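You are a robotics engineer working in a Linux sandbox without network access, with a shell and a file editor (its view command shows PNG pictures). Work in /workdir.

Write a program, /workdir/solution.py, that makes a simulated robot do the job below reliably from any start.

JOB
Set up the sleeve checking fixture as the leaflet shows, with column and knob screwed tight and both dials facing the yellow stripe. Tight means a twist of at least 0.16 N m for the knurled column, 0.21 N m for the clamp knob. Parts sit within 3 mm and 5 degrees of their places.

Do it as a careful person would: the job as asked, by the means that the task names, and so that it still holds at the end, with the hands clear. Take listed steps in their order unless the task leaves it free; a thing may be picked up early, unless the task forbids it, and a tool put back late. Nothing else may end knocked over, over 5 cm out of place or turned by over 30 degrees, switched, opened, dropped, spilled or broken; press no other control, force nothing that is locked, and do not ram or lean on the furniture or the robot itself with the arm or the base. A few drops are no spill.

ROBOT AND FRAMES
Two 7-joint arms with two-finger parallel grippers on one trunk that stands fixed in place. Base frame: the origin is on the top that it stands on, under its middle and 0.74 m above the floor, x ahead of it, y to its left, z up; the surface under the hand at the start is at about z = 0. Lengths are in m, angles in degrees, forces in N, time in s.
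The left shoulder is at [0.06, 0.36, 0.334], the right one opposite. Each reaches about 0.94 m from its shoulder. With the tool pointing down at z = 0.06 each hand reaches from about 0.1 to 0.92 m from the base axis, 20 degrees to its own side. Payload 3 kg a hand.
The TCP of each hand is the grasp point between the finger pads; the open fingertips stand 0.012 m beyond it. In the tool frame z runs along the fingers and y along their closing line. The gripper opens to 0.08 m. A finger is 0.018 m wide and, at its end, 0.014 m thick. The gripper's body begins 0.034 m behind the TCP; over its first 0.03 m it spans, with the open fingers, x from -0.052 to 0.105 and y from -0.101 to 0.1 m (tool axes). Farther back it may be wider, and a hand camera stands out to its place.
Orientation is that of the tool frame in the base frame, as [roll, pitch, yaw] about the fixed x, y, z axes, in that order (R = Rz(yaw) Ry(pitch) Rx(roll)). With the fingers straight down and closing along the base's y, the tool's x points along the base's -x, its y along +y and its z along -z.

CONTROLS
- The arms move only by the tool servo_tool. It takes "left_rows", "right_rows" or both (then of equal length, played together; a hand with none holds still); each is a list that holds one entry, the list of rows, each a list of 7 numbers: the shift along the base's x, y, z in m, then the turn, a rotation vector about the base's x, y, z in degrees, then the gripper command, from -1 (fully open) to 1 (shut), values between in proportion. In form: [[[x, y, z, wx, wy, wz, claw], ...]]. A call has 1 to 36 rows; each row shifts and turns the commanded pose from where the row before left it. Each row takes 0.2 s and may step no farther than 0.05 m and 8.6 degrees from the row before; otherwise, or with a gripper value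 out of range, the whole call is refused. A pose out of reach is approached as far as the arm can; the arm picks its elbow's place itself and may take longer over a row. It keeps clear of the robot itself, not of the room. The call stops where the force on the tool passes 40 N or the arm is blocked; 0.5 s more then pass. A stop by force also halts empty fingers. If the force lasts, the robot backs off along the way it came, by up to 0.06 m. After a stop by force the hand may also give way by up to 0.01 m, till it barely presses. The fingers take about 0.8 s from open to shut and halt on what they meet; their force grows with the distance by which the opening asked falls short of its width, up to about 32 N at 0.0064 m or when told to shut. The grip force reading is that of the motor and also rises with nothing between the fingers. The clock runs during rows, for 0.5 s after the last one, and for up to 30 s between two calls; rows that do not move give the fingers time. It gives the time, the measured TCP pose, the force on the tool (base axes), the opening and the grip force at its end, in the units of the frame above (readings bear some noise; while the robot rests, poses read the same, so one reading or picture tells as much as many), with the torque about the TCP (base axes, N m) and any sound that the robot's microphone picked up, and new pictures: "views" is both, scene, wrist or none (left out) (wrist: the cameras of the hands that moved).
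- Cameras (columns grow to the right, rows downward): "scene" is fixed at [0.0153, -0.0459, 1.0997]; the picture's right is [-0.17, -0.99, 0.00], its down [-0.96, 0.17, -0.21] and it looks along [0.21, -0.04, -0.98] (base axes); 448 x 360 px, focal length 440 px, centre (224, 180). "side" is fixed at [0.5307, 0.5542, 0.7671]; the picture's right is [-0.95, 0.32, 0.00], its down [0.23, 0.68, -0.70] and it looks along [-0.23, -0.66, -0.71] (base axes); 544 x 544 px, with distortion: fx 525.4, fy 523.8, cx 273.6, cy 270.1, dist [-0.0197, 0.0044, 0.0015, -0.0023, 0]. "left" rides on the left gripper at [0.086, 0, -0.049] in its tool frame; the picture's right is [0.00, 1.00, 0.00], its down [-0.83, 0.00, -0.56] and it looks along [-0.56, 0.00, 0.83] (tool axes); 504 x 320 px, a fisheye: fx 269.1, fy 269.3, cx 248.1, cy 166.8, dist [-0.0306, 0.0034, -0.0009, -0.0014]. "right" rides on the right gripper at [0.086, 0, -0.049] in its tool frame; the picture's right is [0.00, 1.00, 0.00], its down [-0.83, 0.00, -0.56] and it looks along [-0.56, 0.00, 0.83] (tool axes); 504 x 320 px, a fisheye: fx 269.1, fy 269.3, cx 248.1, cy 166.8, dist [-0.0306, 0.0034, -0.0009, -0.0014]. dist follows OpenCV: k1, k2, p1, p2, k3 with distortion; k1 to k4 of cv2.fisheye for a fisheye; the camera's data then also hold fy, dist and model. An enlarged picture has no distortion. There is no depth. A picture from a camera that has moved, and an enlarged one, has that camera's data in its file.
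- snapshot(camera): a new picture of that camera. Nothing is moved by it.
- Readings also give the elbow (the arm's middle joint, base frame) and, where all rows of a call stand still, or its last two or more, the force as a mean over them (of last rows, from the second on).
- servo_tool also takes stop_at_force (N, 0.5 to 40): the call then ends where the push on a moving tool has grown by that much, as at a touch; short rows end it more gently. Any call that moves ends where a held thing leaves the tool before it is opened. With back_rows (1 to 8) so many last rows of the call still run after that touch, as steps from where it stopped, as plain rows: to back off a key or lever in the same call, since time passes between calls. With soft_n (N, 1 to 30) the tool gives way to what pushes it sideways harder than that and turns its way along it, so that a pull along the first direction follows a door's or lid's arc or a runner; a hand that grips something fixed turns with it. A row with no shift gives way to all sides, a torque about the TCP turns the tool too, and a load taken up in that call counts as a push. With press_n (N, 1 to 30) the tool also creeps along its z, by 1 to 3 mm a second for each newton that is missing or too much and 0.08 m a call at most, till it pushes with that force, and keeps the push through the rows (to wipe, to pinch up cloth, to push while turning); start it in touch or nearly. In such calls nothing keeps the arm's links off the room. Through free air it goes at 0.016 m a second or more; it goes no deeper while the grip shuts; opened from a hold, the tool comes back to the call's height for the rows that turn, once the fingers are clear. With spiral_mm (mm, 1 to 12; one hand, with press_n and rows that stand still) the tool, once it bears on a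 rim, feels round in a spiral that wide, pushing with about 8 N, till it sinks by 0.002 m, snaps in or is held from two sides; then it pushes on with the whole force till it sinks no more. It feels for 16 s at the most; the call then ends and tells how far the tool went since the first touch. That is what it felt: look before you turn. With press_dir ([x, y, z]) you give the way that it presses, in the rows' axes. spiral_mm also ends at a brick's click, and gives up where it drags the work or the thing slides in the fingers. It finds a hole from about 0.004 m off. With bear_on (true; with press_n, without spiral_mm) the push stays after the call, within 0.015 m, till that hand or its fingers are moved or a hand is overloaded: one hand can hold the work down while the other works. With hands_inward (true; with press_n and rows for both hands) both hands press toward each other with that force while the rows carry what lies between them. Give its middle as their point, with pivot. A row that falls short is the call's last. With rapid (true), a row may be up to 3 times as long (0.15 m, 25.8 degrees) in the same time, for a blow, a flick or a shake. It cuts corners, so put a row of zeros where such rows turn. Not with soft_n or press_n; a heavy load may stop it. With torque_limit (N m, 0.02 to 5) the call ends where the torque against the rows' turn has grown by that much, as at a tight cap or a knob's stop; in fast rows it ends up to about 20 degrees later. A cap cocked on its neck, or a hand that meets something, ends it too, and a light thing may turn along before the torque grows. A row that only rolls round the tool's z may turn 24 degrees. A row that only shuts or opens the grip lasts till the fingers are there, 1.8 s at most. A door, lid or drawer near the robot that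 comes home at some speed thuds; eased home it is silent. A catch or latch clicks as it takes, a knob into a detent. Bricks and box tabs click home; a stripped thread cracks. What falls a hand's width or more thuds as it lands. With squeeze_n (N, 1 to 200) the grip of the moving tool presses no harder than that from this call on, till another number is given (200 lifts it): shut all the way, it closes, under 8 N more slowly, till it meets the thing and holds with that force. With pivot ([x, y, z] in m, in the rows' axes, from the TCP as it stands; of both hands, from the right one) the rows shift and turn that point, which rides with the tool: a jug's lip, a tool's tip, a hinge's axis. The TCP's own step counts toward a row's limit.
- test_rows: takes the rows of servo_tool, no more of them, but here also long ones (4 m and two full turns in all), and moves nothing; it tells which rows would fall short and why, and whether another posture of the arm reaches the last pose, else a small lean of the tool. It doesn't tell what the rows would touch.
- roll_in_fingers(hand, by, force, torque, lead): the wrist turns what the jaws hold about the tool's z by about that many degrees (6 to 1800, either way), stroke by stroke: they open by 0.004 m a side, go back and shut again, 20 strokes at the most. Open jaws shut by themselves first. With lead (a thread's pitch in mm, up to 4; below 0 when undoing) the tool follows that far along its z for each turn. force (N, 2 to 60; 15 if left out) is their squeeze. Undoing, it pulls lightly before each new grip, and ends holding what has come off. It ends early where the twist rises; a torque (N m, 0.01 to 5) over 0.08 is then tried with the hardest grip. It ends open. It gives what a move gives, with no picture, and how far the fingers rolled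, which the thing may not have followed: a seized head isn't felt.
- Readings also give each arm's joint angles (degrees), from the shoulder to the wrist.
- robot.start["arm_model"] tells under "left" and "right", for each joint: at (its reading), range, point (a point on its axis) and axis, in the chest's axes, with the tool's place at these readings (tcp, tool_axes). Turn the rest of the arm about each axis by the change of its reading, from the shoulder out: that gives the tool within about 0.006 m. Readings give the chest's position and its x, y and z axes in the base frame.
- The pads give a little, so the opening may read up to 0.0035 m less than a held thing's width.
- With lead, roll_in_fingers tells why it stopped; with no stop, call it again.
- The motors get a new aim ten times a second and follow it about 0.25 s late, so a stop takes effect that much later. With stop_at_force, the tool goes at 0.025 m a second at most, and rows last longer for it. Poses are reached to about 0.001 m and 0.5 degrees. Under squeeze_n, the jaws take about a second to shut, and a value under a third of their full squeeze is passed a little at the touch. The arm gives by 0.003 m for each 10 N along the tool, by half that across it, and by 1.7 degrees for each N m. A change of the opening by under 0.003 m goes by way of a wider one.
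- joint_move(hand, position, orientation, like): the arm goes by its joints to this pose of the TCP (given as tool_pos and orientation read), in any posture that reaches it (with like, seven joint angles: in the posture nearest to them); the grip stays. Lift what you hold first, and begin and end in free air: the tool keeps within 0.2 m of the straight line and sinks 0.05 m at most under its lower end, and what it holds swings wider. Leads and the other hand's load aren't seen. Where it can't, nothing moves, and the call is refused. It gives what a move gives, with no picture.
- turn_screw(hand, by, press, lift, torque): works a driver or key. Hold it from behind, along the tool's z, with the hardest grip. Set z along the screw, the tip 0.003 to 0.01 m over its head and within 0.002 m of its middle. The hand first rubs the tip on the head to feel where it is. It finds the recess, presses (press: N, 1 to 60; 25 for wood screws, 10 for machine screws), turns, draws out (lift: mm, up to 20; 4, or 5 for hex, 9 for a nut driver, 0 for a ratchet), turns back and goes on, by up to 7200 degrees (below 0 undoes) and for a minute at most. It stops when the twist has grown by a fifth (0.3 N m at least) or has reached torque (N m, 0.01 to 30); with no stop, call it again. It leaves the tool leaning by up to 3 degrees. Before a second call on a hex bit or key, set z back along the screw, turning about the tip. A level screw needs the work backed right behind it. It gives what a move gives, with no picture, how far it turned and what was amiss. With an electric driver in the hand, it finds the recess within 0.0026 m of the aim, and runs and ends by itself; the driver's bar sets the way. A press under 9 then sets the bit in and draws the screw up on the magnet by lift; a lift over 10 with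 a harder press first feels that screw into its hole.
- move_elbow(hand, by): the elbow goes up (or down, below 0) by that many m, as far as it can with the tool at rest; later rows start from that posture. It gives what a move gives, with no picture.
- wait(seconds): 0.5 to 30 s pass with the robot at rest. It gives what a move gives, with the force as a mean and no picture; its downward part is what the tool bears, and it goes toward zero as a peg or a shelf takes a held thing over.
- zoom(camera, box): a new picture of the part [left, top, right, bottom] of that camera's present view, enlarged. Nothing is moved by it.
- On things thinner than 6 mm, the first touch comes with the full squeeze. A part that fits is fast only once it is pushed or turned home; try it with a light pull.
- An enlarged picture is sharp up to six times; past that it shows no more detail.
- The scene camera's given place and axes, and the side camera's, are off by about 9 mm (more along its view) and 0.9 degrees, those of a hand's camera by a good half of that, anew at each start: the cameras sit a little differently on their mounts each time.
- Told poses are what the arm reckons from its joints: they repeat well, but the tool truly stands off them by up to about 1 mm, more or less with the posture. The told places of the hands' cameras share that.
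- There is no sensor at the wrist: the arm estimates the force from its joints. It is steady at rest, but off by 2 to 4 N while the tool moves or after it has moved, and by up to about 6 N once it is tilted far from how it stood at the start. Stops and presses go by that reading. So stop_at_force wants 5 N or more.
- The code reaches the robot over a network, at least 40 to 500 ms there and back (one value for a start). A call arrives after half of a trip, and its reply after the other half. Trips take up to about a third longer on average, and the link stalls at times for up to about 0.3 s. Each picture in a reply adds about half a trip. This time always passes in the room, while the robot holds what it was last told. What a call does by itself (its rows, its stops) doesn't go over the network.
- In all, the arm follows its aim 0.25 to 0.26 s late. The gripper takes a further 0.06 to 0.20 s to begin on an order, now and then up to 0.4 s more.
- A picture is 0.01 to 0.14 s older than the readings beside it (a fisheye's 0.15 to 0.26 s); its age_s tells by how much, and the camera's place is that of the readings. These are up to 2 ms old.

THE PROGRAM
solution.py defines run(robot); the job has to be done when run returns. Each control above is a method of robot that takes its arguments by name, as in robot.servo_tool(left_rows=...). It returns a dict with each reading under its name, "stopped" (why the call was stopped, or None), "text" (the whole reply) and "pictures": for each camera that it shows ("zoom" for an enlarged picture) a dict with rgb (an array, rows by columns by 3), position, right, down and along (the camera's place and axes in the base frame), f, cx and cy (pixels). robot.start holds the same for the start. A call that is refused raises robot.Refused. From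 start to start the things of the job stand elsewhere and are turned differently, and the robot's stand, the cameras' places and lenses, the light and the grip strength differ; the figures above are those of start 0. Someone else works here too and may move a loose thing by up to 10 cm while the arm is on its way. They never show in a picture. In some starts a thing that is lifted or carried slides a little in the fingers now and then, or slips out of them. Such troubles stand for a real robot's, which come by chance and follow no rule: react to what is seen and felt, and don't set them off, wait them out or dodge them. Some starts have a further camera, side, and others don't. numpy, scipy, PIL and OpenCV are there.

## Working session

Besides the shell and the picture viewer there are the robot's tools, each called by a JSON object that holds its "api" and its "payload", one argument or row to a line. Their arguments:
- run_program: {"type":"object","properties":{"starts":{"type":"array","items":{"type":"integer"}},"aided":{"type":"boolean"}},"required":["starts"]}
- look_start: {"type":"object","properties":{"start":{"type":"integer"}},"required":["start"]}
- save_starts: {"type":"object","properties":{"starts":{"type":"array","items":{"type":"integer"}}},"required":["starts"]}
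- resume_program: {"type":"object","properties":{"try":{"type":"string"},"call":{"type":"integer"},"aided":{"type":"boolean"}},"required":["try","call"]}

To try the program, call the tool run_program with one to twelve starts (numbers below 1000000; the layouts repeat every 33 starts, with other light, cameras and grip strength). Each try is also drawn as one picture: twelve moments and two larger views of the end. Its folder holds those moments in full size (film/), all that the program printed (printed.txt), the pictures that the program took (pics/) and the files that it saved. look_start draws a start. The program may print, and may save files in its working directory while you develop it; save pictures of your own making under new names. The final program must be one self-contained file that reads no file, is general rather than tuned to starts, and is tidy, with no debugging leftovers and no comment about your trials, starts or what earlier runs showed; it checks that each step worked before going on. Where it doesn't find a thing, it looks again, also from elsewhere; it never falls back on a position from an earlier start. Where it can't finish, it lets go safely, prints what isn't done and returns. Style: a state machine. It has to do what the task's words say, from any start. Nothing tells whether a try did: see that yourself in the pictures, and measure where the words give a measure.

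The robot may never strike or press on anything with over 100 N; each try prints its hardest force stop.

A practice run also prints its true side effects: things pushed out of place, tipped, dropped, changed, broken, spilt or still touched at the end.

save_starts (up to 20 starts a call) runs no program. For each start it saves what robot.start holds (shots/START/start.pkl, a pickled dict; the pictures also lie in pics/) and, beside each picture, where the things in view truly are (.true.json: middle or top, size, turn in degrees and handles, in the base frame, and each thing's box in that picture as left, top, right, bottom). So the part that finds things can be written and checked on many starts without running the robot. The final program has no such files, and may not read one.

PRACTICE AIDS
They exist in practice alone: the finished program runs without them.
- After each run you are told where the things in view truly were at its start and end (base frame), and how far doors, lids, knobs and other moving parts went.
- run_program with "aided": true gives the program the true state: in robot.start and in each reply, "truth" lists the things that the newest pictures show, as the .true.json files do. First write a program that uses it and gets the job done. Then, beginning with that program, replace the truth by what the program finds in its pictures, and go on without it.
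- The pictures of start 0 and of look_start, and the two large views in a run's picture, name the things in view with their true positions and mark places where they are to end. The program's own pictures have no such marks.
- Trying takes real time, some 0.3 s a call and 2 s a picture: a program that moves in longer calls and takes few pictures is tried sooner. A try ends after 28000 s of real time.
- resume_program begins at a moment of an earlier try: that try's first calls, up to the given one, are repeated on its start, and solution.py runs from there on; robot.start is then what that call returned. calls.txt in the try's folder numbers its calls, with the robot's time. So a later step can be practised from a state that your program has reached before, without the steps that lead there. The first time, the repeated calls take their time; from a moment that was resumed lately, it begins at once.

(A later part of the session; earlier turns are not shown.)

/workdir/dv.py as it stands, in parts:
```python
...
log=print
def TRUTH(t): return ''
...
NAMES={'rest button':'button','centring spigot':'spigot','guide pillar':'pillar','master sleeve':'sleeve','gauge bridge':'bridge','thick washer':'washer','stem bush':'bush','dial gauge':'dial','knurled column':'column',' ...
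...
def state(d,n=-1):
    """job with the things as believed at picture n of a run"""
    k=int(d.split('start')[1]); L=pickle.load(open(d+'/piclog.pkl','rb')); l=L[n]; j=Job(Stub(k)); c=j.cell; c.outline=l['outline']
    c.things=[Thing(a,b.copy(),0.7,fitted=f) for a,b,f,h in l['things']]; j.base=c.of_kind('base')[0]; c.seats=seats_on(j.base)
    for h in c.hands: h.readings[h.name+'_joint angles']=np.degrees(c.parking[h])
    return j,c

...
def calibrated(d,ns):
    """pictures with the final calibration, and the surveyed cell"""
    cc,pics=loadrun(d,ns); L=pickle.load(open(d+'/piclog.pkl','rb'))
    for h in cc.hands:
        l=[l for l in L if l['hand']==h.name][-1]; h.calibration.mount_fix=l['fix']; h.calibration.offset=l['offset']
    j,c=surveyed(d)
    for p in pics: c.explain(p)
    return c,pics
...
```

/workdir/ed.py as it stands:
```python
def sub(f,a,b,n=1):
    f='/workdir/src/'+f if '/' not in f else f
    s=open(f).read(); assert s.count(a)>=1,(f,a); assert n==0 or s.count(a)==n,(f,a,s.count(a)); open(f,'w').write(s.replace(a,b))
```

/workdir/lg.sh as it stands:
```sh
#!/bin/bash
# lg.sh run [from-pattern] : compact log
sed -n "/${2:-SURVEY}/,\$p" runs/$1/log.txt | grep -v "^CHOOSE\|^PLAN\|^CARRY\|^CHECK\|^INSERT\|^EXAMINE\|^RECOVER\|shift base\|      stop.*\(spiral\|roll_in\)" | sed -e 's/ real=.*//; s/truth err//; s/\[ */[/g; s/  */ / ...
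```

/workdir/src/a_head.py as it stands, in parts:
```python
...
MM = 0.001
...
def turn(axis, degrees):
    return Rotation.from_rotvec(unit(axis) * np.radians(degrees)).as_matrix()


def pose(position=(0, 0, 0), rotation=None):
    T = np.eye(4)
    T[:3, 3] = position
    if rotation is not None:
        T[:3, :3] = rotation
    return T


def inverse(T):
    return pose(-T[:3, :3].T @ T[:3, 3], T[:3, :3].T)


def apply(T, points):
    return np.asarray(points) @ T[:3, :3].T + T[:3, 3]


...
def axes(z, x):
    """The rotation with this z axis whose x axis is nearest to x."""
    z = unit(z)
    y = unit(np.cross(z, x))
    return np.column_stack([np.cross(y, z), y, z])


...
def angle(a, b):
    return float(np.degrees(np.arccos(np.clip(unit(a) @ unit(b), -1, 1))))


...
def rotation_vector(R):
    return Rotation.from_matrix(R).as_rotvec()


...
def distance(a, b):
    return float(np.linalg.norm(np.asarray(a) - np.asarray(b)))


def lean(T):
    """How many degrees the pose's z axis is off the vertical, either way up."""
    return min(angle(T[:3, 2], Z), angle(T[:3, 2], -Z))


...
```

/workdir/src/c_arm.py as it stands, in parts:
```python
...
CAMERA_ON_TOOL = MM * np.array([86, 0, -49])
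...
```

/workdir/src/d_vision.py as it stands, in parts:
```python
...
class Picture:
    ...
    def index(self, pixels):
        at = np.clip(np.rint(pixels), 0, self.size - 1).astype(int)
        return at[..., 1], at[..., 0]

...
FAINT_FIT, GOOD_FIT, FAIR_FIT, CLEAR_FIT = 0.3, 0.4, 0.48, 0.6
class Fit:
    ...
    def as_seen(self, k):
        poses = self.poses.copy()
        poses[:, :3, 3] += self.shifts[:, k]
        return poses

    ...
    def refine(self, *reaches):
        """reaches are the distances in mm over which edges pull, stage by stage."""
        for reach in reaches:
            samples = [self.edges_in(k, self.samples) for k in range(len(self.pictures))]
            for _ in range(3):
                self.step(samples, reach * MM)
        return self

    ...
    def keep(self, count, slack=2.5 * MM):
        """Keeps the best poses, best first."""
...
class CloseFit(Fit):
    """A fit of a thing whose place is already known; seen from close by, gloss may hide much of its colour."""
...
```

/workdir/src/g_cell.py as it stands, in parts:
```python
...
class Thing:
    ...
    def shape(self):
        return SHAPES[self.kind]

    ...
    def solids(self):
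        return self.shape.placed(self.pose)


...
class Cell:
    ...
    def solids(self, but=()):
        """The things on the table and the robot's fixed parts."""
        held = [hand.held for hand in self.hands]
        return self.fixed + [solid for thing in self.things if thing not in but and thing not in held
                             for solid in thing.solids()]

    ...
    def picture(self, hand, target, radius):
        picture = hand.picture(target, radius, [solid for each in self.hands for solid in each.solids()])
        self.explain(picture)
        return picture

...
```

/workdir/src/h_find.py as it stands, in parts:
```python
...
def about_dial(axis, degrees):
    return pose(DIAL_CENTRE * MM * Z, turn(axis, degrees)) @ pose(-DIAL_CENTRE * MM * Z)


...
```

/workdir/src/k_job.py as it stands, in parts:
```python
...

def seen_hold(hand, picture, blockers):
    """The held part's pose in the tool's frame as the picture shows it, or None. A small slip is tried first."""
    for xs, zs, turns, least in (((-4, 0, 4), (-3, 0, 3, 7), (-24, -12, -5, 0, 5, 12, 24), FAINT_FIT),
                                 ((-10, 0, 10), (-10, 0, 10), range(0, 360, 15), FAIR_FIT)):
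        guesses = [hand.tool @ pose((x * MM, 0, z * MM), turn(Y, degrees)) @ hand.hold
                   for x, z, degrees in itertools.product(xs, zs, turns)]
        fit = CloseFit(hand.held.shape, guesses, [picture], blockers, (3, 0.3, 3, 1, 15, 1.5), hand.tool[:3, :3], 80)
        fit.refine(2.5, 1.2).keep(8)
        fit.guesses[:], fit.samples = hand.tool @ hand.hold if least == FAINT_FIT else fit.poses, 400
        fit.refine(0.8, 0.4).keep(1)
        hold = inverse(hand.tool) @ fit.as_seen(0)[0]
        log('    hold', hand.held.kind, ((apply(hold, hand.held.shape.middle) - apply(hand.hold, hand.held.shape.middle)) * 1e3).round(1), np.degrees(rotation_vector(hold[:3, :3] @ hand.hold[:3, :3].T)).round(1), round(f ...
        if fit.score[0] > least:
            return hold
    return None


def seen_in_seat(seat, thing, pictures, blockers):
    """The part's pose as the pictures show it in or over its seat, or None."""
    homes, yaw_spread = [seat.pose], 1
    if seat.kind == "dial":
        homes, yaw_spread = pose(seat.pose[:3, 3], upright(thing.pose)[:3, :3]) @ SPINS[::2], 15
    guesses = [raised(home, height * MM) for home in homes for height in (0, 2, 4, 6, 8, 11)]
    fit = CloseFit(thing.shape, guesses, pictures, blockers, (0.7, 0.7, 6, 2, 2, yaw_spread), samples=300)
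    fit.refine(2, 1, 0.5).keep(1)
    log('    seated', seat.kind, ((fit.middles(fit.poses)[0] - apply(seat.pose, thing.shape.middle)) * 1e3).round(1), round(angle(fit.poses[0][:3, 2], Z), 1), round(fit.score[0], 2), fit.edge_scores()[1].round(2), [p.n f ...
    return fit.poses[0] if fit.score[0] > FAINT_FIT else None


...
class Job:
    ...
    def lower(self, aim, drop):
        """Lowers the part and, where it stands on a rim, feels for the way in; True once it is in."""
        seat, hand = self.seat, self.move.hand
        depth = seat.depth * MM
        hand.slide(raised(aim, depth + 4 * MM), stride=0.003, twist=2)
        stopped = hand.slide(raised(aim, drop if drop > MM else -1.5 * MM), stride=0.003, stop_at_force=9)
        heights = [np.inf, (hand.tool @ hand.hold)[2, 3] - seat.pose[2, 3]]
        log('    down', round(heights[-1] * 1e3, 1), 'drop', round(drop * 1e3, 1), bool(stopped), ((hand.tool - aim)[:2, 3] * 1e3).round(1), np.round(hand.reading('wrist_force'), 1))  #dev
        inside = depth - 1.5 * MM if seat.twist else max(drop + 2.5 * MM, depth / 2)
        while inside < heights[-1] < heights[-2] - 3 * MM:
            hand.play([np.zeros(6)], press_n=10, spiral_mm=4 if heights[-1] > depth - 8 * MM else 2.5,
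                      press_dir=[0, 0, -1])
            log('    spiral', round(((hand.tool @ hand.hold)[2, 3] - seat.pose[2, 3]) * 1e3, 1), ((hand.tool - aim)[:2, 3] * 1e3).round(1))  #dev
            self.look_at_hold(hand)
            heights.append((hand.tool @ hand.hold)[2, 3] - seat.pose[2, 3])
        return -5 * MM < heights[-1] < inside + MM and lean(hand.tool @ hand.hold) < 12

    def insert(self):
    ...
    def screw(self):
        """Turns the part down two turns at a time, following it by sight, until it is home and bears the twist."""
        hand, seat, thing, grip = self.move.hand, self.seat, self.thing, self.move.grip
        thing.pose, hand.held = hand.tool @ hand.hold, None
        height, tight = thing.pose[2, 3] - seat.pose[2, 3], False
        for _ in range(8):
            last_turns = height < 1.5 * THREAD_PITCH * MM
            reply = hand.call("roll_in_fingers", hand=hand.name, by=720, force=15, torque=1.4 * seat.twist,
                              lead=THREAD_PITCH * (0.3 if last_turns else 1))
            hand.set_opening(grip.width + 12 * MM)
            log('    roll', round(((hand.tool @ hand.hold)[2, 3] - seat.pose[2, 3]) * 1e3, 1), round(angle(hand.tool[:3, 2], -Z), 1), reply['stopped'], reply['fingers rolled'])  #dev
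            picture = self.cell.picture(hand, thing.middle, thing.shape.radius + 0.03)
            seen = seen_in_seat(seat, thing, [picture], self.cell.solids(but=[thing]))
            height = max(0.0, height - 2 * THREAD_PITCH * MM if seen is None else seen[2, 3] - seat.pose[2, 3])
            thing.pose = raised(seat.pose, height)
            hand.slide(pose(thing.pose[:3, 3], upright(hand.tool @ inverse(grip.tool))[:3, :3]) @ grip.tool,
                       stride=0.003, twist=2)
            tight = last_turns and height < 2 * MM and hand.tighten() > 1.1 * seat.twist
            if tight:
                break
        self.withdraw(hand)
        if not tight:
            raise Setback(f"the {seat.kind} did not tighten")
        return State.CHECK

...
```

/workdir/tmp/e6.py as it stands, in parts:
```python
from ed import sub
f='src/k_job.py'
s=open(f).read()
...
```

View /workdir/tmp/o.png

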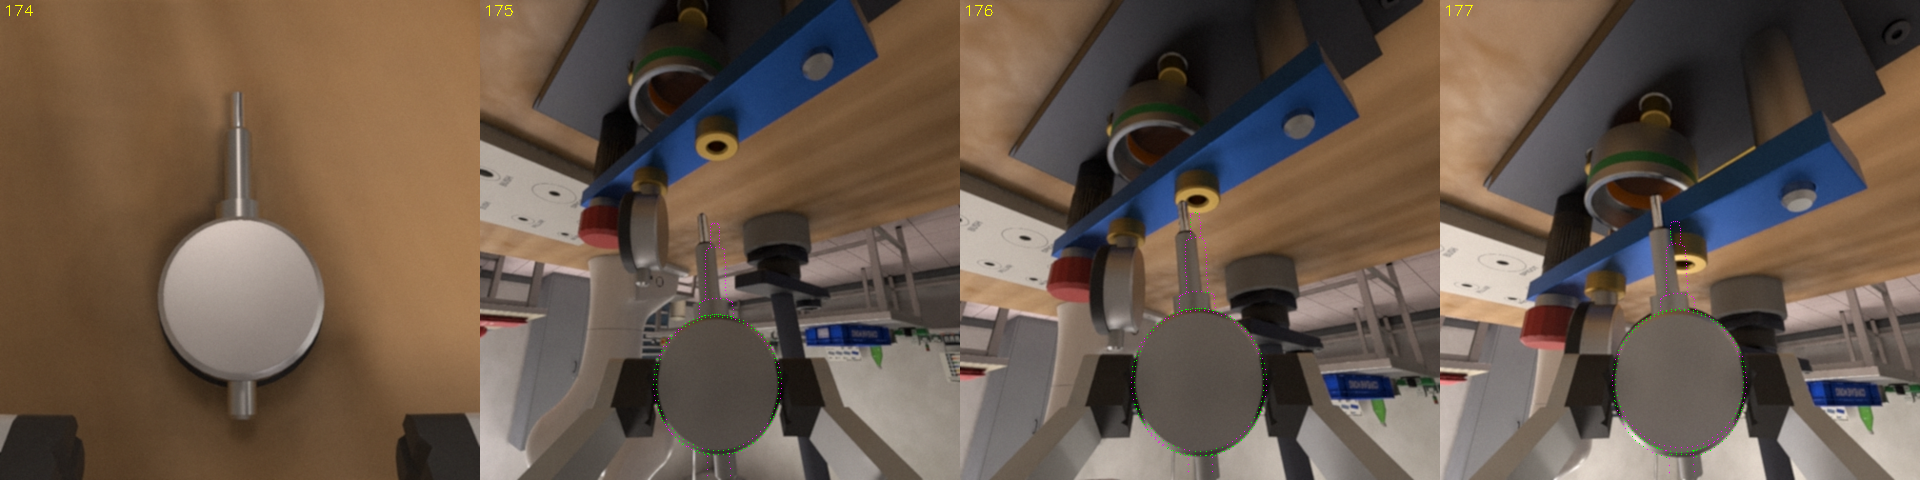

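```bash
cd /workdir && cat > tmp/e1.py <<'EOF'
from ed import sub
import re
s=open('src/k_job.py').read()
a=s.index('def seen_hold('); b=s.index('def seen_in_seat(')
new='''def seen_hold(hand, picture, blockers):
    """The held part's pose in the tool's frame as the picture shows it, or None.

    It may have slid along the pads and pivoted between them, by a little or a lot; a dial may also have spun.
    """
    tool, believed, best = hand.tool, hand.tool @ hand.hold, (FAINT_FIT, None)
    spins, spread, frame = [0], (3, 0.3, 3, 1, 15, 1.5), tool[:3, :3]
    if hand.held.kind == "dial" and abs(hand.hold[1, 0]) < 0.7:
        spins, spread, frame = (-12, -6, 0, 6, 12), (3, 3, 1.5, 8, 1.5, 15), axes(tool[:3, 1], believed[:3, 0])
    for xs, zs, turns, doubt in (((-4, 0, 4), (-3, 0, 3, 7), (-24, -12, -5, 0, 5, 12, 24), 0.0),
                                 ((-10, 0, 10), (-10, 0, 10), range(0, 360, 15), 0.1)):
        guesses = [tool @ pose((x * MM, 0, z * MM), turn(Y, degrees)) @ hand.hold @ about_dial(X, spin)
                   for x, z, degrees, spin in itertools.product(xs, zs, turns, spins)]
        fit = CloseFit(hand.held.shape, guesses, [picture], blockers, spread, frame, 80).refine(2.5, 1.2).keep(8)
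        fit.guesses[:], fit.samples = fit.poses if doubt else believed, 400
        fit.refine(0.8, 0.4).keep(1)
        hold = inverse(tool) @ fit.as_seen(0)[0]
        log('    hold', hand.held.kind, ((apply(hold, hand.held.shape.middle) - apply(hand.hold, hand.held.shape.middle)) * 1e3).round(1), np.degrees(rotation_vector(hold[:3, :3] @ hand.hold[:3, :3].T)).round(1), round(fit.score[0], 2), picture.n, round(hand.opening * 1e3, 1), 'tilt', round(angle((tool @ hold)[:3, 2], Z), 1), TRUTH(Thing(hand.held.kind, tool @ hold)))  #dev
        best = max(best, (fit.score[0] - doubt, hold), key=lambda option: option[0])
        if best[0] > FAIR_FIT:
            break
    return best[1]


'''
open('src/k_job.py','w').write(s[:a]+new+s[b:])
EOF
export PYTHONPATH=.:$PYTHONPATH OMP_NUM_THREADS=1 OPENBLAS_NUM_THREADS=1; python3 tmp/e1.py
cat > tmp/a6.py <<'EOF'
import dv
from dv import *
import sys
d=sys.argv[1]; L=pickle.load(open(d+'/piclog.pkl','rb'))
ns=[i for i,l in enumerate(L) if any(t[3] for t in l['things']) and (len(sys.argv)<3 or any(t[3] and t[0] in sys.argv[2:] for t in l['things']))]
c,pics=calibrated(d,ns)
def TR(thing):
    m=[(distance(t['centre'],thing.middle),t) for t in l['truth'] or [] if NAMES.get(t['name'])==thing.kind]
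    if not m: return ''
    t=min(m,key=lambda v:v[0])[1]
    return f"| {((thing.middle-t['centre'])*1e3).round(1)} tilt {t['tilt']}"
dv.TRUTH=TR
for p in pics:
    l=L[p.n]; j,cc=state(d,p.n); h=[h for h in cc.hands if h.name==p.hand][0]; h.readings.update(l['readings']); h.calibration=p.calibration
    h.drift=p.told[:3,3]+h.calibration.offset-apply(h.tool,CAMERA_ON_TOOL)
    k=[i for i,t in enumerate(l['things']) if t[3]][0]; h.held=cc.things[k]
    if p.n-1 not in ns: hold=l['hold']
    h.hold=hold; t0=time.time()
    r=seen_hold(h,p,cc.solids())
    if r is not None: hold=r
    if time.time()-t0>3: print('     took',round(time.time()-t0,1))
EOF
python3 tmp/a6.py runs/035_start92 dial | sed 's/\[ */[/g; s/  */ /g'
```

```text
 hold dial [-1.8 -0.5 0.2] [0.1 0.2 -2. ] 0.58 164 41.4 tilt 90.1 | [0.5 0.8 -0.4] tilt 90
 hold dial [-1.7 -0.1 0.4] [-0. -2.7 0.1] 0.58 168 42.9 tilt 2.6 | [-1.5 -1.6 0.2] tilt 0
 hold dial [-0.9 0.2 0.7] [-0.1 -1.7 0.1] 0.57 169 42.9 tilt 2.0 | [-2.7 -2.5 0.5] tilt 2
 hold dial [-3.4 -0.1 1.1] [0.3 -10.1 -0.3] 0.59 170 42.9 tilt 11.3 | [-3.7 -3.7 1.2] tilt 1
 hold dial [0.7 -1.5 1.5] [4.3 0.3 -3.2] 0.45 175 39.9 tilt 5.4 | [0.1 -0.3 -0.9] tilt 5
 hold dial [0.7 -1.6 1.5] [4.3 0.2 -3.3] 0.45 175 39.9 tilt 5.4 | [0.1 -0.3 -0.9] tilt 5
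 hold dial [-1.6 -0. 0.5] [-0. -7.1 0.1] 0.47 176 39.9 tilt 5.2 | [-1.5 1.5 0.1] tilt 10
 hold dial [-0.4 -0. 0.3] [0.1 -0.6 -0.1] 0.49 176 39.9 tilt 9.7 | [-0.6 0.7 -0.2] tilt 10
 hold dial [0.4 -0.6 -0.5] [2. 7.4 -1.2] 0.53 177 39.9 tilt 11.9 | [-1.9 1.7 -0.1] tilt 16
```

```bash
cd /workdir && export PYTHONPATH=.:$PYTHONPATH OMP_NUM_THREADS=1 OPENBLAS_NUM_THREADS=1; ls -d runs/03[45]_* | xargs -P2 -I{} sh -c 'python3 tmp/a6.py {} dial > tmp/a6_$(basename {}).txt 2>&1'; for f in tmp/a6_03*.txt; do echo $f; sed 's/\[ */[/g; s/  */ /g; s/ hold dial//' $f; done | head -150
```

```text
tmp/a6_034_start14.txt
 [-2.6 -0.1 -1.1] [-0.2 -4. 0.9] 0.45 162 17.8 tilt 95.0 | [-0.8 0.5 -0.4] tilt 99
 [0.3 -0.5 -9.2] [-0.6 14.3 0.9] 0.41 162 17.8 tilt 112.6 | [1.3 2.2 7.8] tilt 99
 [-0.7 0.3 -0.5] [-0.1 2.8 -0.6] 0.63 166 40.3 tilt 91.9 | [0.6 -0.4 0.4] tilt 91
 [0.3 0.2 -0.5] [-0. -0.8 0.1] 0.49 173 17.8 tilt 0.9 | [-1. -1.4 0. ] tilt 1
 [0.5 0. -0.4] [0. 0.7 -0.1] 0.56 174 17.8 tilt 0.7 | [-0.4 -0.7 -0.4] tilt 2
 [-3.6 -0.7 1.3] [3.5 0.7 -2.8] 0.59 182 40.1 tilt 4.6 | [-1.6 0.6 0.8] tilt 5
 [1.2 -0.3 -0.1] [-0.4 -4.9 0.4] 0.57 183 40.1 tilt 9.2 | [-1.1 -0.3 -0.2] tilt 11
 [-0.8 -0.1 0.2] [0.1 -2.5 -0.1] 0.61 184 40.1 tilt 3.0 | [-0.9 0.6 -0. ] tilt 6
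tmp/a6_034_start17.txt
 [-1.9 0.3 0.1] [-0.8 -4.8 2.3] 0.57 205 43.1 tilt 88.1 | [1.2 -0.4 0.1] tilt 88
 [1.3 -0.5 -1.5] [-0. 0.5 -0. ] 0.62 209 42.8 tilt 0.4 | [1.5 1.2 0. ] tilt 0
 [0. 0.1 -0.1] [-0. -0.1 -0. ] 0.58 210 42.8 tilt 0.1 | [1.7 1.4 -0.3] tilt 0
 [-0.7 0.6 0.3] [-2. -1.2 1.4] 0.4 215 43.1 tilt 2.9 | [-0.4 0.8 -0.8] tilt 3
 [-12.5 2.4 -35.6] [6.3 172.5 10. ] 0.44 215 43.1 tilt 169.6 | [3.9 -10.1 35.1] tilt 3
 [0. -0. -0.3] [-0.1 0.2 0. ] 0.39 216 43.1 tilt 1.5 | [-0.4 0.3 -0.9] tilt 3
 [-12. 1.8 -36. ] [4.1 173.3 6.9] 0.49 216 43.1 tilt 169.1 | [2.1 -9.6 35.5] tilt 3
tmp/a6_034_start28.txt
 [-1.4 -0.7 0.9] [0.1 0.4 -3.3] 0.65 191 42.2 tilt 3.2 | [0.2 0.7 0.7] tilt 3
 [-0.3 -0. 0.4] [0.1 -0.2 -0.2] 0.63 192 42.2 tilt 89.4 | [0.1 0.3 0.3] tilt 89
 [1.1 0.4 -1. ] [-0.3 0.5 0.3] 0.53 196 42.8 tilt 0.5 | [1. 0.2 0.1] tilt 0
 [-0.2 0.1 0.1] [0.1 -0.8 -0.1] 0.52 197 42.8 tilt 0.9 | [0.5 0.6 -0.4] tilt 0
 [0.4 -0.1 -1.3] [0. 0.8 -0.1] 0.59 202 42.5 tilt 90.9 | [-0.4 -0.4 1.1] tilt 90
 [0.7 0.5 -0.9] [-0. 0.5 -0. ] 0.46 210 42.8 tilt 0.6 | [-0.5 0.4 -0.5] tilt 0
 [0.8 0.5 -1.1] [0. 0.6 0. ] 0.46 210 42.8 tilt 0.6 | [-0.3 0.2 -0.5] tilt 0
 [0.2 0. -0.1] [0.1 -1. -0. ] 0.49 211 42.8 tilt 1.0 | [0.1 0. -0.6] tilt 0
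tmp/a6_034_start34.txt
 [-0.5 0.2 -1. ] [-0.4 -5.6 0.2] 0.59 172 42.7 tilt 5.5 | [-0.9 0.2 0.7] tilt 0
 [0. -0. -0.] [0.1 0.5 -0.1] 0.6 173 42.7 tilt 0.0 | [-0.5 0.9 0.3] tilt 5
 [0.4 0.1 -1.4] [-0.2 8.9 -0. ] 0.55 174 42.7 tilt 9.6 | [-2.5 1.3 -0.1] tilt 15
 [2.8 -0.1 -2. ] [0. 7.5 -0. ] 0.55 175 42.7 tilt 8.4 | [-0.7 -0.1 -0.6] tilt 11
 [-0.6 0. -0.4] [-0.1 0.6 0.1] 0.5 180 42.9 tilt 0.5 | [0.3 0.4 0.1] tilt 0
 [-0.1 -0.1 0.1] [0.1 -0. -0.4] 0.49 181 42.9 tilt 0.4 | [-0.2 0.7 0.4] tilt 1
tmp/a6_034_start35.txt
 [-0.2 0. -1.1] [0.1 -0.1 -0.1] 0.5 151 17.9 tilt 0.3 | [0. 1.3 -0.7] tilt 0
 [-0.2 0.1 0.2] [-0.1 0.2 -0. ] 0.54 152 17.9 tilt 0.4 | [0. 1.1 -1.4] tilt 0
 [0.1 0.2 -0.7] [-0.1 -0.9 0. ] 0.61 157 43.2 tilt 1.0 | [0.4 0.2 -1.6] tilt 1
 [0.1 0.1 -0.2] [0. -0.1 0. ] 0.66 158 43.2 tilt 0.2 | [0.5 -0.3 -1.6] tilt 0
 [0. -0.1 0.2] [-0. 0.2 0. ] 0.67 159 43.2 tilt 0.4 | [0.9 0. -1.5] tilt 0
tmp/a6_034_start36.txt
 [-1.1 3.2 2.4] [-2.4 -3.2 7. ] 0.59 92 42.5 tilt 87.0 | [-0.5 0.1 0.4] tilt 85
 [-1.3 -2.6 1.4] [0.1 -0.3 6. ] 0.49 98 39.7 tilt 90.5 | [-0.9 -2.4 -0.5] tilt 91
 [-2.7 -0.7 1. ] [0.9 -1.8 -0.5] 0.55 174 40.3 tilt 2.1 | [-0.6 1.3 -1.1] tilt 1
 [-1.1 0.2 1. ] [0.8 0.7 -0.4] 0.53 175 40.3 tilt 1.7 | [-2. 1.5 -1.4] tilt 2
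 [0.3 1. -0.7] [-0.2 0.9 0.1] 0.56 186 42.5 tilt 1.0 | [-0. -1.1 -0.1] tilt 1
 [-0.1 -0.1 0.2] [-0.1 -0.6 0.1] 0.49 187 42.5 tilt 0.2 | [-0.2 -1.7 -0.6] tilt 1
tmp/a6_034_start38.txt
 [-1.4 0.4 0.1] [0. -0.4 0.2] 0.49 156 43.0 tilt 0.3 | [-2.3 1.7 0.6] tilt 0
 [-0.3 -0. 0.1] [-0. -0.4 -0. ] 0.43 157 43.0 tilt 0.6 | [-1.7 1.3 0.5] tilt 0
 [-0.4 -0. -0. ] [-0. -0. -0.] 0.43 157 43.0 tilt 0.3 | [-1.6 1.3 0.6] tilt 0
 [-0. 0.2 0.3] [-0.3 0.5 0.4] 0.63 162 42.7 tilt 89.6 | [0.1 0.4 -0.6] tilt 90
 [-0.5 0.1 -0.7] [-0. 0.8 -0.2] 0.65 166 42.5 tilt 89.1 | [-1.2 2.6 -1. ] tilt 90
 [-0.1 -0. 0.1] [-0. 0.1 0. ] 0.65 167 42.5 tilt 89.7 | [-0.8 2.9 -0.8] tilt 90
 [-0.2 -0.1 0.1] [0. -0.3 0.1] 0.69 168 42.5 tilt 90.0 | [-0.5 2.1 -0.8] tilt 90
 [-0.5 0.3 -0.6] [0.1 0.7 -0.4] 0.57 172 42.7 tilt 0.9 | [-0.5 0.6 0.2] tilt 0
 [0.4 -0.2 -0.1] [0.1 0.3 0.4] 0.64 173 42.7 tilt 90.3 | [-1. 1.4 1.1] tilt 89
 [-0. 0.3 0.3] [-0.1 -0.9 0.1] 0.56 177 42.7 tilt 1.0 | [-1.3 0.6 -0.2] tilt 0
 [-0.3 -0. 0.1] [0. -0.3 -0. ] 0.57 178 42.7 tilt 0.2 | [-1.1 -0. -0.3] tilt 1
tmp/a6_034_start41.txt
 [-0.5 0.3 0.2] [0.2 0.5 -0.5] 0.65 226 42.6 tilt 89.5 | [0.6 -1.2 -0.5] tilt 90
 [0.1 -0. 0.8] [-0. 0.5 0.2] 0.65 230 42.6 tilt 0.5 | [0. -0.1 -1.6] tilt 0
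 [-0.2 -0.2 -0. ] [0. -0.1 0.3] 0.65 231 42.6 tilt 0.6 | [-0.2 0.2 -1. ] tilt 1
 [-0.7 0.2 -0.5] [-0.5 0.3 -0.1] 0.71 236 43.1 tilt 0.4 | [-0.2 -0.8 -1. ] tilt 0
 [-0.8 0.4 0.4] [-0.2 -0.3 -0.3] 0.71 237 43.1 tilt 0.8 | [0. -0.6 -2.3] tilt 0
tmp/a6_034_start43.txt
 [0.1 -0.7 0.3] [0.1 -0.4 -3.6] 0.49 145 42.7 tilt 89.6 | [0.1 -0.8 -0.7] tilt 90
 [-0.6 0.3 0. ] [-0.1 3.1 0.1] 0.34 149 43.3 tilt 3.0 | [-0.1 -0.6 0.5] tilt 1
 [-10.5 -0.6 -29.9] [0.9 134.4 -5.2] 0.42 149 43.3 tilt 134.4 | [15.4 -14.8 23.9] tilt 1
 [-0.1 0.1 -0. ] [-0.1 0.2 0.1] 0.33 150 43.3 tilt 3.6 | [0.2 -1. 0.7] tilt 1
 [-19. 1.4 -28.6] [8.6 132.7 0.3] 0.38 150 43.3 tilt 135.8 | [9.9 -12.6 31.4] tilt 1
 [-0.8 0.4 -0.3] [-0.3 -5.6 0.3] 0.45 155 42.8 tilt 5.8 | [-1.2 -0.5 -0.1] tilt 0
 [-0.6 0.3 -0.2] [-0.2 -2.3 0.4] 0.44 155 42.8 tilt 2.5 | [-1.1 -0.5 -0.3] tilt 0
 [0.2 -0.1 0.1] [0.2 2.5 -0.1] 0.45 156 42.8 tilt 2.4 | [-1.1 -0.2 -1. ] tilt 5
 [-0.1 -0.1 0.1] [0.1 0.8 -0.4] 0.46 156 42.8 tilt 0.7 | [-1.3 -0. -0.9] tilt 5
tmp/a6_034_start9.txt
 [0.2 0.2 -0.3] [-0.5 -0.7 -1.2] 0.61 290 42.5 tilt 89.8 | [-1.3 0.6 -0. ] tilt 90
 [-0.9 0.1 0.7] [0.6 -0.4 1. ] 0.65 291 42.5 tilt 89.9 | [-1.6 2.2 -0.4] tilt 90
 [-0.1 0.3 -0.2] [0.1 0.9 0. ] 0.57 295 40.3 tilt 0.9 | [-0.1 0.9 0.4] tilt 0
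 [0.2 -0.1 -0.2] [0.1 0.2 0.1] 0.55 296 40.3 tilt 0.1 | [-0.1 0.2 0.2] tilt 1
 [-1.4 0.4 0.4] [0.3 -5.9 -0.1] 0.51 301 42.8 tilt 5.7 | [-1.1 1.5 0.2] tilt 0
 [-0.1 -0.2 -0. ] [0.2 0.6 -0.1] 0.49 302 42.8 tilt 0.2 | [-1.8 1.2 0.1] tilt 5
tmp/a6_035_start77.txt
 [-0.9 -0.6 -0.1] [0.2 -0.2 -4.5] 0.63 206 42.9 tilt 89.9 | [-1.2 -0.5 -0.1] tilt 90
 [0.2 0.3 -0.1] [0.1 -0.5 -0.2] 0.34 210 43.2 tilt 0.8 | [-1.1 0.6 -0.8] tilt 0
 [-27.7 3.7 -18.5] [-12.6 -132.1 -5.1] 0.44 210 43.2 tilt 131.8 | [-9.4 3.9 31.5] tilt 0
 [0.8 -0.1 -0.5] [-0.3 1.4 0.2] 0.43 211 43.2 tilt 1.4 | [-0. 0.4 -0.5] tilt 1
 [-20.9 -3.9 -32. ] [-11. 164.2 -15.6] 0.45 211 43.2 tilt 159.9 | [6.2 -0. 37.4] tilt 1
 [-0. 0. -0.] [-0.4 3.1 0.4] 0.71 216 43.0 tilt 87.9 | [0.1 1. -0.3] tilt 91
 [-0.5 0.2 0.2] [-0. 0.4 -0.2] 0.55 220 43.2 tilt 90.4 | [-1. -0.6 -0.1] tilt 90
 [-0.8 0.1 0.8] [0. -2.8 -0. ] 0.5 224 43.4 tilt 2.8 | [-1.7 1. -0.2] tilt 0
 [0.4 -0. -0.1] [-0. 0.9 -0. ] 0.58 225 43.4 tilt 1.0 | [-0.9 0.4 -1.2] tilt 3
tmp/a6_035_start79.txt
 [-0.7 -0.1 -0.4] [-0.1 0.4 -0. ] 0.39 158 42.9 tilt 0.5 | [-1. 0.7 -0.2] tilt 0
 [-24.4 1.5 -30.5] [6.1 173.2 8.4] 0.44 158 42.9 tilt 170.6 | [-0.4 -2.1 38.1] tilt 0
 [-0.1 0. 0.1] [0. -0.4 -0.2] 0.39 159 42.9 tilt 0.2 | [-0.4 1.5 0.4] tilt 0
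 [-23.3 1.4 -30.6] [5.5 172.8 7.7] 0.44 159 42.9 tilt 170.8 | [1. -1.9 38.7] tilt 0
 [-0.5 0.2 0.6] [-0.7 -3.9 0.5] 0.65 164 42.4 tilt 72.2 | [0.1 0.7 0.6] tilt 73
 [-0.5 -0.3 -0.1] [0.1 0. -0.1] 0.51 168 40.0 tilt 0.3 | [0.2 0.4 0.1] tilt 1
 [0.1 -0.1 -0.2] [0.2 0.4 -0.2] 0.53 169 40.0 tilt 0.8 | [-0.2 1.2 0.5] tilt 1
tmp/a6_035_start81.txt
 [-0.6 0.3 -0.3] [1. 0.5 -1.5] 0.61 181 40.0 tilt 89.0 | [-1.6 2.1 0.8] tilt 87
 [-0. 0.1 -0.6] [0. 0.7 -0. ] 0.57 185 42.8 tilt 0.7 | [-0.4 -0. 0.3] tilt 0
 [0.1 0.1 0.1] [-0. -0.7 0. ] 0.55 186 42.8 tilt 1.1 | [0.4 0.7 0.4] tilt 1
 [0.6 -0. -1.8] [0.1 5.5 -0.1] 0.43 191 43.1 tilt 5.4 | [0.5 -0. 0.5] tilt 0
 [-0.5 -0.1 0.5] [-0.1 0.1 -0.2] 0.43 191 43.1 tilt 0.2 | [-1.3 1.8 0.3] tilt 0
 [-0.6 -0.1 1.3] [-0.5 -3. 0.2] 0.48 192 43.1 tilt 3.1 | [-0.2 1.2 0.4] tilt 6
 [0. -0. 0.1] [-0.2 -0.4 0.1] 0.47 192 43.1 tilt 0.5 | [0.7 0.2 0.3] tilt 6
tmp/a6_035_start84.txt
 [-1.3 -0.7 4.6] [-0.4 4.1 -0.1] 0.51 121 42.2 tilt 85.9 | [-1.1 -3.5 -2.3] tilt 89
 [-0.8 -0.1 -1.5] [-0.7 1.9 -0.9] 0.51 179 40.0 tilt 91.9 | [0.7 -1. 1.4] tilt 92
 [0.1 0.1 -1.2] [0.7 4.1 -0.4] 0.54 183 42.5 tilt 4.0 | [0.7 0.3 0.5] tilt 0
 [-0.5 0.3 0.4] [0. -2.3 -0. ] 0.57 184 42.5 tilt 0.9 | [0.3 -0.6 0.8] tilt 1
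 [0.1 -0.3 0. ] [0.4 -0.4 -0.3] 0.47 189 40.0 tilt 0.6 | [1.5 0.1 0.1] tilt 1
 [0.1 -0.3 0. ] [0.4 -0.4 -0.2] 0.47 189 40.0 tilt 0.6 | [1.5 0.1 0.1] tilt 1
 [-0.1 0. -0.1] [0.1 -0. -0.1] 0.5 190 40.0 tilt 0.4 | [1.1 0.1 0.2] tilt 1
tmp/a6_035_start86.txt
 [0.4 0.1 0.3] [0.1 1.4 -0.6] 0.65 201 40.2 tilt 88.8 | [1. -1. 0.1] tilt 89
 [0.1 0.2 0.2] [-0.5 -0.7 0.4] 0.59 205 43.2 tilt 1.1 | [-0.5 -0.9 -0.1] tilt 0
 [0. -0.2 0.1] [0.2 0. -0.1] 0.51 206 43.2 tilt 0.2 | [-0.9 -0.7 0.1] tilt 1
 [-0.7 0.1 -0.8] [-0.4 -0.8 0.3] 0.64 211 40.2 tilt 0.9 | [-0.3 -0.9 -0.2] tilt 1
 [-0.2 -0.1 0.1] [0.2 -0.3 -0.1] 0.64 212 40.2 tilt 0.1 | [0.1 -0.9 -0.2] tilt 1
tmp/a6_035_start88.txt
 [-1.2 0.3 1. ] [0.2 -0.4 -0.1] 0.47 160 42.9 tilt 0.4 | [-1.7 1. 0.3] tilt 0
 [-1.5 0.3 1.2] [0.4 -0.7 0. ] 0.48 160 42.9 tilt 0.7 | [-2. 1.1 0.4] tilt 0
 [-0.9 0.2 0.6] [0. -1. 0.] 0.48 161 42.9 tilt 1.0 | [-3.3 1.3 1.2] tilt 0
 [-1. 0.2 0.7] [0.2 -1.1 0.1] 0.48 161 42.9 tilt 1.0 | [-3.4 1.4 1.3] tilt 0
 [1.5 0.5 -1.1] [0.1 -0.6 -0.3] 0.47 168 42.6 tilt 0.8 | [1. -2.3 -0.5] tilt 1
 [1.2 2.2 -0.8] [-2.9 0.1 3.7] 0.44 168 42.6 tilt 4.6 | [-0.5 -3.2 -0.4] tilt 1
 [-0.3 0.1 0.2] [0.1 0.8 -0.2] 0.46 169 42.6 tilt 0.7 | [0.5 -2.2 -0.5] tilt 1
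 [0.1 0.1 -0.3] [0. 0.4 -0.3] 0.46 169 42.6 tilt 0.3 | [0.9 -2.6 -0.5] tilt 1
tmp/a6_035_start89.txt
 [-0.9 -0.3 -0.2] [0.1 0.5 -0.4] 0.4 157 42.8 tilt 0.8 | [-0.9 0.2 -0.3] tilt 1
 [-23. 2.2 -24.6] [7.7 132.3 5.9] 0.45 157 42.8 tilt 132.1 | [6.7 -11. 29.9] tilt 1
 [-0. -0.1 -0. ] [-0. 0.3 0. ] 0.38 158 42.8 tilt 0.4 | [-0.5 0.3 0.7] tilt 0
 [-26.4 -0. -21.8] [8.000e-01 1.473e+02 1.000e-01] 0.44 158 42.8 tilt 147.4 | [6.2 -6.3 33.5] tilt 0
 [-1.3 0.5 -0.8] [0.4 1.4 2.3] 0.61 163 43.0 tilt 90.6 | [-0.7 0. 1.1] tilt 90
 [0.3 0.2 -0.1] [0. 0.1 0.5] 0.62 164 43.0 tilt 90.5 | [-0.5 0.6 1.5] tilt 90
 [-1.5 -0.2 1.2] [0.3 0.1 -0.3] 0.66 168 42.8 tilt 89.9 | [-0.3 0.8 -1.1] tilt 90
 [0. -0.1 -1.5] [-0.3 -1.8 0.2] 0.39 172 42.8 tilt 1.7 | [-0.6 0.7 0.5] tilt 1
 [-11.2 -1.3 -37.6] [-1.6 167.1 -4.5] 0.44 172 42.8 tilt 167.0 | [8.6 -7.2 36.3] tilt 1
 [-0.1 0.1 0.1] [-0. -0.7 0. ] 0.34 173 42.8 tilt 2.5 | [-0.8 0.7 -0.4] tilt 1
 [-17.7 -2.2 -33.4] [-6.1 178.9 -9.4] 0.45 173 42.8 tilt 173.0 | [4.5 -1.8 37.1] tilt 1
tmp/a6_035_start90.txt
 [-1. 1.5 0.5] [-0.3 0.1 0.3] 0.58 176 40.0 tilt 90.4 | [0.7 2. 0.2] tilt 90
 [-2. 1.6 0.6] [0.2 -5.5 -0.2] 0.43 180 42.9 tilt 5.4 | [-2.3 0.1 0.7] tilt 0
 [-11.9 -3.7 -33.1] [-9.5 121.6 -13.5] 0.4 180 42.9 tilt 121.2 | [16.5 -11.3 28.6] tilt 0
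 [-0.2 0.3 0.6] [-0. 2.9 -0. ] 0.34 181 42.9 tilt 2.7 | [-2.4 0.4 0.6] tilt 5
 [-19.2 -2.6 -28.5] [-7.9 148.4 -8.6] 0.4 181 42.9 tilt 147.4 | [6.2 -4.1 34. ] tilt 5
 [1.9 -0.2 -2.5] [0.3 8.3 -0.3] 0.34 182 42.9 tilt 10.9 | [-0.3 -2. 1.2] tilt 5
 [-4.2 -0. -31.7] [1.000e-01 1.089e+02 1.000e-01] 0.42 182 42.9 tilt 111.4 | [12.5 -14.8 24.9] tilt 5
```

```bash
cd /workdir && cat > tmp/e1.py <<'EOF'
s=open('src/k_job.py').read()
a=s.index('def seen_hold('); b=s.index('def seen_in_seat(')
new='''def seen_hold(hand, picture, blockers):
    """The held part's pose in the tool's frame as the picture shows it, or None.

    It may have slid along the pads, and a dial held by its rim may have spun. That it has pivoted between the pads,
    by a little or a lot, is believed only if that suits the picture better.
    """
    tool, believed, best = hand.tool, hand.tool @ hand.hold, (FAINT_FIT, None)
    spins, spread, frame = [0], (3, 3, 0.3, 1, 1.5), axes(tool[:3, 1], tool[:3, 0])
    if hand.held.kind == "dial" and abs(hand.hold[1, 0]) < 0.7:
        spins, spread, frame = (-12, -6, 0, 6, 12), (3, 3, 1.5, 8, 1.5), axes(tool[:3, 1], believed[:3, 0])
    near, far = list(itertools.product((-4, 0, 4), (-3, 0, 3, 7))), list(itertools.product((-10, 0, 10), repeat=2))
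    for slides, pivots, handicap in ((near, [0], 0.0), (near, (-24, -12, -5, 0, 5, 12, 24), 0.04),
                                     (far, range(0, 360, 15), 0.2)):
        if slides is far and best[1] is not None:
            break
        guesses = [tool @ pose((x * MM, 0, z * MM), turn(Y, degrees)) @ hand.hold @ about_dial(X, spin)
                   for (x, z), degrees, spin in itertools.product(slides, pivots, spins)]
        fit = CloseFit(hand.held.shape, guesses, [picture], blockers, (*spread, 15 if handicap else 1.5), frame, 80)
        fit.refine(2.5, 1.2).keep(8)
        fit.guesses[:], fit.samples = fit.poses if slides is far else believed, 400
        fit.refine(0.8, 0.4).keep(1)
        best = max(best, (fit.score[0] - handicap, inverse(tool) @ fit.as_seen(0)[0]), key=lambda option: option[0])
    hold = hand.hold if best[1] is None else best[1]  #dev
    log('    hold', hand.held.kind, ((apply(hold, hand.held.shape.middle) - apply(hand.hold, hand.held.shape.middle)) * 1e3).round(1), np.degrees(rotation_vector(hold[:3, :3] @ hand.hold[:3, :3].T)).round(1), round(best[0], 2), picture.n, round(hand.opening * 1e3, 1), 'tilt', round(angle((tool @ hold)[:3, 2], Z), 1), TRUTH(Thing(hand.held.kind, tool @ hold)))  #dev
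    return best[1]


'''
open('src/k_job.py','w').write(s[:a]+new+s[b:])
EOF
export PYTHONPATH=.:$PYTHONPATH OMP_NUM_THREADS=1 OPENBLAS_NUM_THREADS=1; python3 tmp/e1.py
cat > tmp/a7.py <<'EOF'
# old against new seen_hold on all held pictures
import dv
from dv import *
import sys
s=open('bak/src_0541/k_job.py').read(); exec(s[s.index('def seen_hold('):s.index('def seen_in_seat(')].replace('seen_hold','old_hold'),dv.__dict__)
dv.log=lambda *a:None
d=sys.argv[1]; L=pickle.load(open(d+'/piclog.pkl','rb'))
ns=[i for i,l in enumerate(L) if any(t[3] for t in l['things']) and (len(sys.argv)<3 or any(t[3] and t[0] in sys.argv[2:] for t in l['things']))]
c,pics=calibrated(d,ns); out=[]; holds={}
for p in pics:
    l=L[p.n]; j,cc=state(d,p.n); h=[h for h in cc.hands if h.name==p.hand][0]; h.readings.update(l['readings']); h.calibration=p.calibration
    h.drift=p.told[:3,3]+h.calibration.offset-apply(h.tool,CAMERA_ON_TOOL)
    k=[i for i,t in enumerate(l['things']) if t[3]][0]; h.held=cc.things[k]; row=[d[5:],p.n,h.held.kind,p.n-1 in ns]
    for name,f in (('old',dv.old_hold),('new',dv.seen_hold)):
        if p.n-1 not in ns: holds[name]=l['hold']
        h.hold=holds[name]; t0=time.time(); r=f(h,p,cc.solids())
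        if r is not None: holds[name]=r
        th=Thing(h.held.kind,h.tool@holds[name])
        m=[(distance(t['centre'],th.middle),t) for t in l['truth'] or [] if NAMES.get(t['name'])==th.kind]
        if not m: row=None; break
        t=min(m,key=lambda v:v[0])[1]; a=angle(th.pose[:3,2],Z)
        row+=[(r is not None,min(abs(a-t['tilt']),abs(180-a-t['tilt'])),distance(th.middle,t['centre'])*1e3,time.time()-t0)]
    if row: out.append(row)
pickle.dump(out,open('tmp/a7_'+d[5:]+'.pkl','wb'))
EOF
cat > tmp/a8.py <<'EOF'
import glob,pickle,numpy as np
R=[r for f in sorted(glob.glob('tmp/a7_*.pkl')) for r in pickle.load(open(f,'rb'))]
for k in sorted({r[2] for r in R}):
    A=np.array([[*r[4],*r[5]] for r in R if r[2]==k],float)
    print(k,len(A),'old',A[:,:4].mean(0).round(2),(A[:,1]>3).sum(),'new',A[:,4:].mean(0).round(2),(A[:,5]>3).sum())
for r in R:
    if r[5][1]>3.5 or r[5][2]>4.5: print(r[:4],np.round(r[4][:3],1),np.round(r[5][:3],1))
EOF
time (ls -d runs/03[45]_* | xargs -P2 -I{} sh -c 'python3 tmp/a7.py {} 2>&1 | tail -3'); python3 tmp/a8.py
```

```text
bridge 49 old [1.   0.52 1.29 0.14] 0 new [1.   0.55 1.36 0.17] 0
bush 108 old [1.   0.71 1.46 0.11] 2 new [1.   0.57 1.33 0.13] 3
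button 164 old [1.   1.39 3.64 0.1 ] 10 new [1.   1.14 3.66 0.12] 7
column 52 old [1.   0.7  1.81 0.13] 0 new [1.   0.49 1.44 0.15] 0
dial 131 old [0.99 1.63 1.61 0.16] 24 new [0.98 0.8  1.46 0.6 ] 9
knob 58 old [1.   0.61 1.43 0.11] 0 new [1.   0.69 1.42 0.12] 0
pillar 47 old [1.   0.77 1.02 0.12] 0 new [1.   0.5  0.92 0.15] 0
sleeve 48 old [1.   0.93 1.17 0.14] 2 new [1.   0.34 1.1  0.17] 0
spigot 53 old [1.   0.36 1.38 0.12] 0 new [1.   0.31 1.38 0.14] 0
washer 48 old [1.   1.08 1.36 0.1 ] 2 new [1.   0.41 1.19 0.11] 0
['034_start17', 96, 'button', False] [1.  7.9 1.3] [1.  7.9 2.2]
['034_start17', 97, 'button', True] [1.  7.  2.7] [1.  7.  2.7]
['034_start17', 98, 'button', True] [1. 7. 2.] [1.  6.8 2.8]
['034_start28', 168, 'bush', False] [1.  1.6 1.3] [1.  3.8 1.3]
['034_start34', 174, 'dial', True] [1.  6.6 3.2] [1.  9.2 3.9]
['034_start34', 175, 'dial', True] [1.  2.7 1.1] [1.  3.6 1.2]
['034_start35', 116, 'bridge', False] [1.  2.2 6.2] [1.  2.2 6.3]
['034_start35', 117, 'bridge', True] [1.  0.7 3.3] [1.  2.7 6.1]
['035_start79', 152, 'bush', False] [1.  5.  1.3] [1.  5.  1.3]
['035_start79', 153, 'bush', True] [1.  4.8 2. ] [1.  4.8 2. ]
['035_start86', 98, 'button', False] [  1.   89.2 389.3] [  1.   89.9 389.2]
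['035_start86', 112, 'button', True] [1.  0.8 2. ] [1.  4.3 1.3]
['035_start88', 88, 'button', True] [1.  3.6 2.3] [1.  3.5 2.5]
['035_start90', 182, 'dial', True] [1.  6.  2.5] [1.  6.  2.5]
['035_start90', 183, 'dial', True] [1.  2.5 2.9] [1.  5.5 2.6]
['035_start90', 184, 'dial', True] [1.  4.9 2.8] [1.  5.4 2.9]
['035_start90', 185, 'dial', True] [1.  7.3 2.7] [1.  5.2 2.2]
['035_start92', 170, 'dial', True] [1.  9.4 5. ] [1.  9.2 4.6]
['035_start92', 177, 'dial', True] [1.  9.5 7. ] [1.  4.4 2.5]
['035_start97', 94, 'button', False] [1.  6.6 1.7] [1.  6.6 1.7]
real	3m48.973s
user	7m6.791s
sys	0m17.158s
```

```bash
cd /workdir && export PYTHONPATH=.:$PYTHONPATH OMP_NUM_THREADS=1 OPENBLAS_NUM_THREADS=1; cat > tmp/e1.py <<'EOF'
from ed import sub
sub('src/k_job.py','''        return -5 * MM < heights[-1] < inside + MM and lean(hand.tool @ hand.hold) < 12
''','''        held = hand.tool @ hand.hold
        beside = distance(apply(held, (depth - heights[-1]) * Z)[:2], seat.pose[:2, 3])
        log('    beside', round(beside * 1e3, 1), round(lean(held), 1))  #dev
        return -5 * MM < heights[-1] < inside + MM and lean(held) < 12 and beside < 8 * MM
''')
EOF
python3 tmp/e1.py; ./lg.sh 035_start98 SURVEY 190 | grep -n -A14 "TAKE knob" | head -50; cat t5.py
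```

```text
159:TAKE knob t=1385
160- plan right tilt 0.0 cost 8.4 open 3.1 to_seat False pad [-12.4 0. 22.4] leave [0.1634 0.0273 0.0242]
161- shift knob [0.1 -0.3 0.2] 0.57 144
162- closed 0.0 [-0.1 -2.1 -0.3]
163- missed [-0.4 0.5 -1.4]
164- examine knob 0.02 [0.172 -0.359 0.011] -> [0.176 -0.3546 0.0225] tilt 137 [145, 146] [145, 146] False | [36. 14.4 12.5] tilt 0 yaw 111.0
165-SEARCH knob t=1441
166- candidate knob 0.7 [0.143 -0.371 0.019] | [2.8 -2.2 9. ] tilt 0 yaw 111.0
167- examine knob 0.69 [0.143 -0.371 0.019] -> [0.1402 -0.3697 0.0112] tilt 1 [149, 150] [149, 150] False | [0.2 -0.7 1.2] tilt 0 yaw 111.0
168- examine knob 0.65 [0.139 -0.37 0.01 ] -> [0.1398 -0.3703 0.0106] tilt 2 [151, 152] [151, 152] False | [-0.2 -1.3 0.6] tilt 0 yaw 111.0
169- examine dial 0.65 [0.179 -0.443 0.014] -> [0.1795 -0.4423 0.0156] tilt 71 [153, 154] [153, 154] False | [-0.5 -1.3 -0.4] tilt 72 yaw -78.0
170-TAKE dial t=1522
171- plan right tilt 0.0 cost 1.3 open 9.0 to_seat False pad [-23.6 -59.5 16.2] leave [0.5219 -0.5163 0.0268]
172- shift dial [0.1 0.2 -0.2] 0.49 155
173- closed 43.1 [0.2 -1.1 2.3]
from dv import *
from t2 import latest
ims=[]
for a in sys.argv[1:]:
    k,kind,*n=a.split(':'); j,c=surveyed(latest(int(k)))
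    t=c.of_kind(kind)[0] if not n else min(c.of_kind(kind),key=lambda t:distance(t.middle[:2],[float(v) for v in n]))
    built(j,c,kind); print(a,t.middle.round(4),round(tilt(t),1),why(c,t)); ims.append(topview(c,t.middle,size=300,text=a))
grid(ims,4)
```

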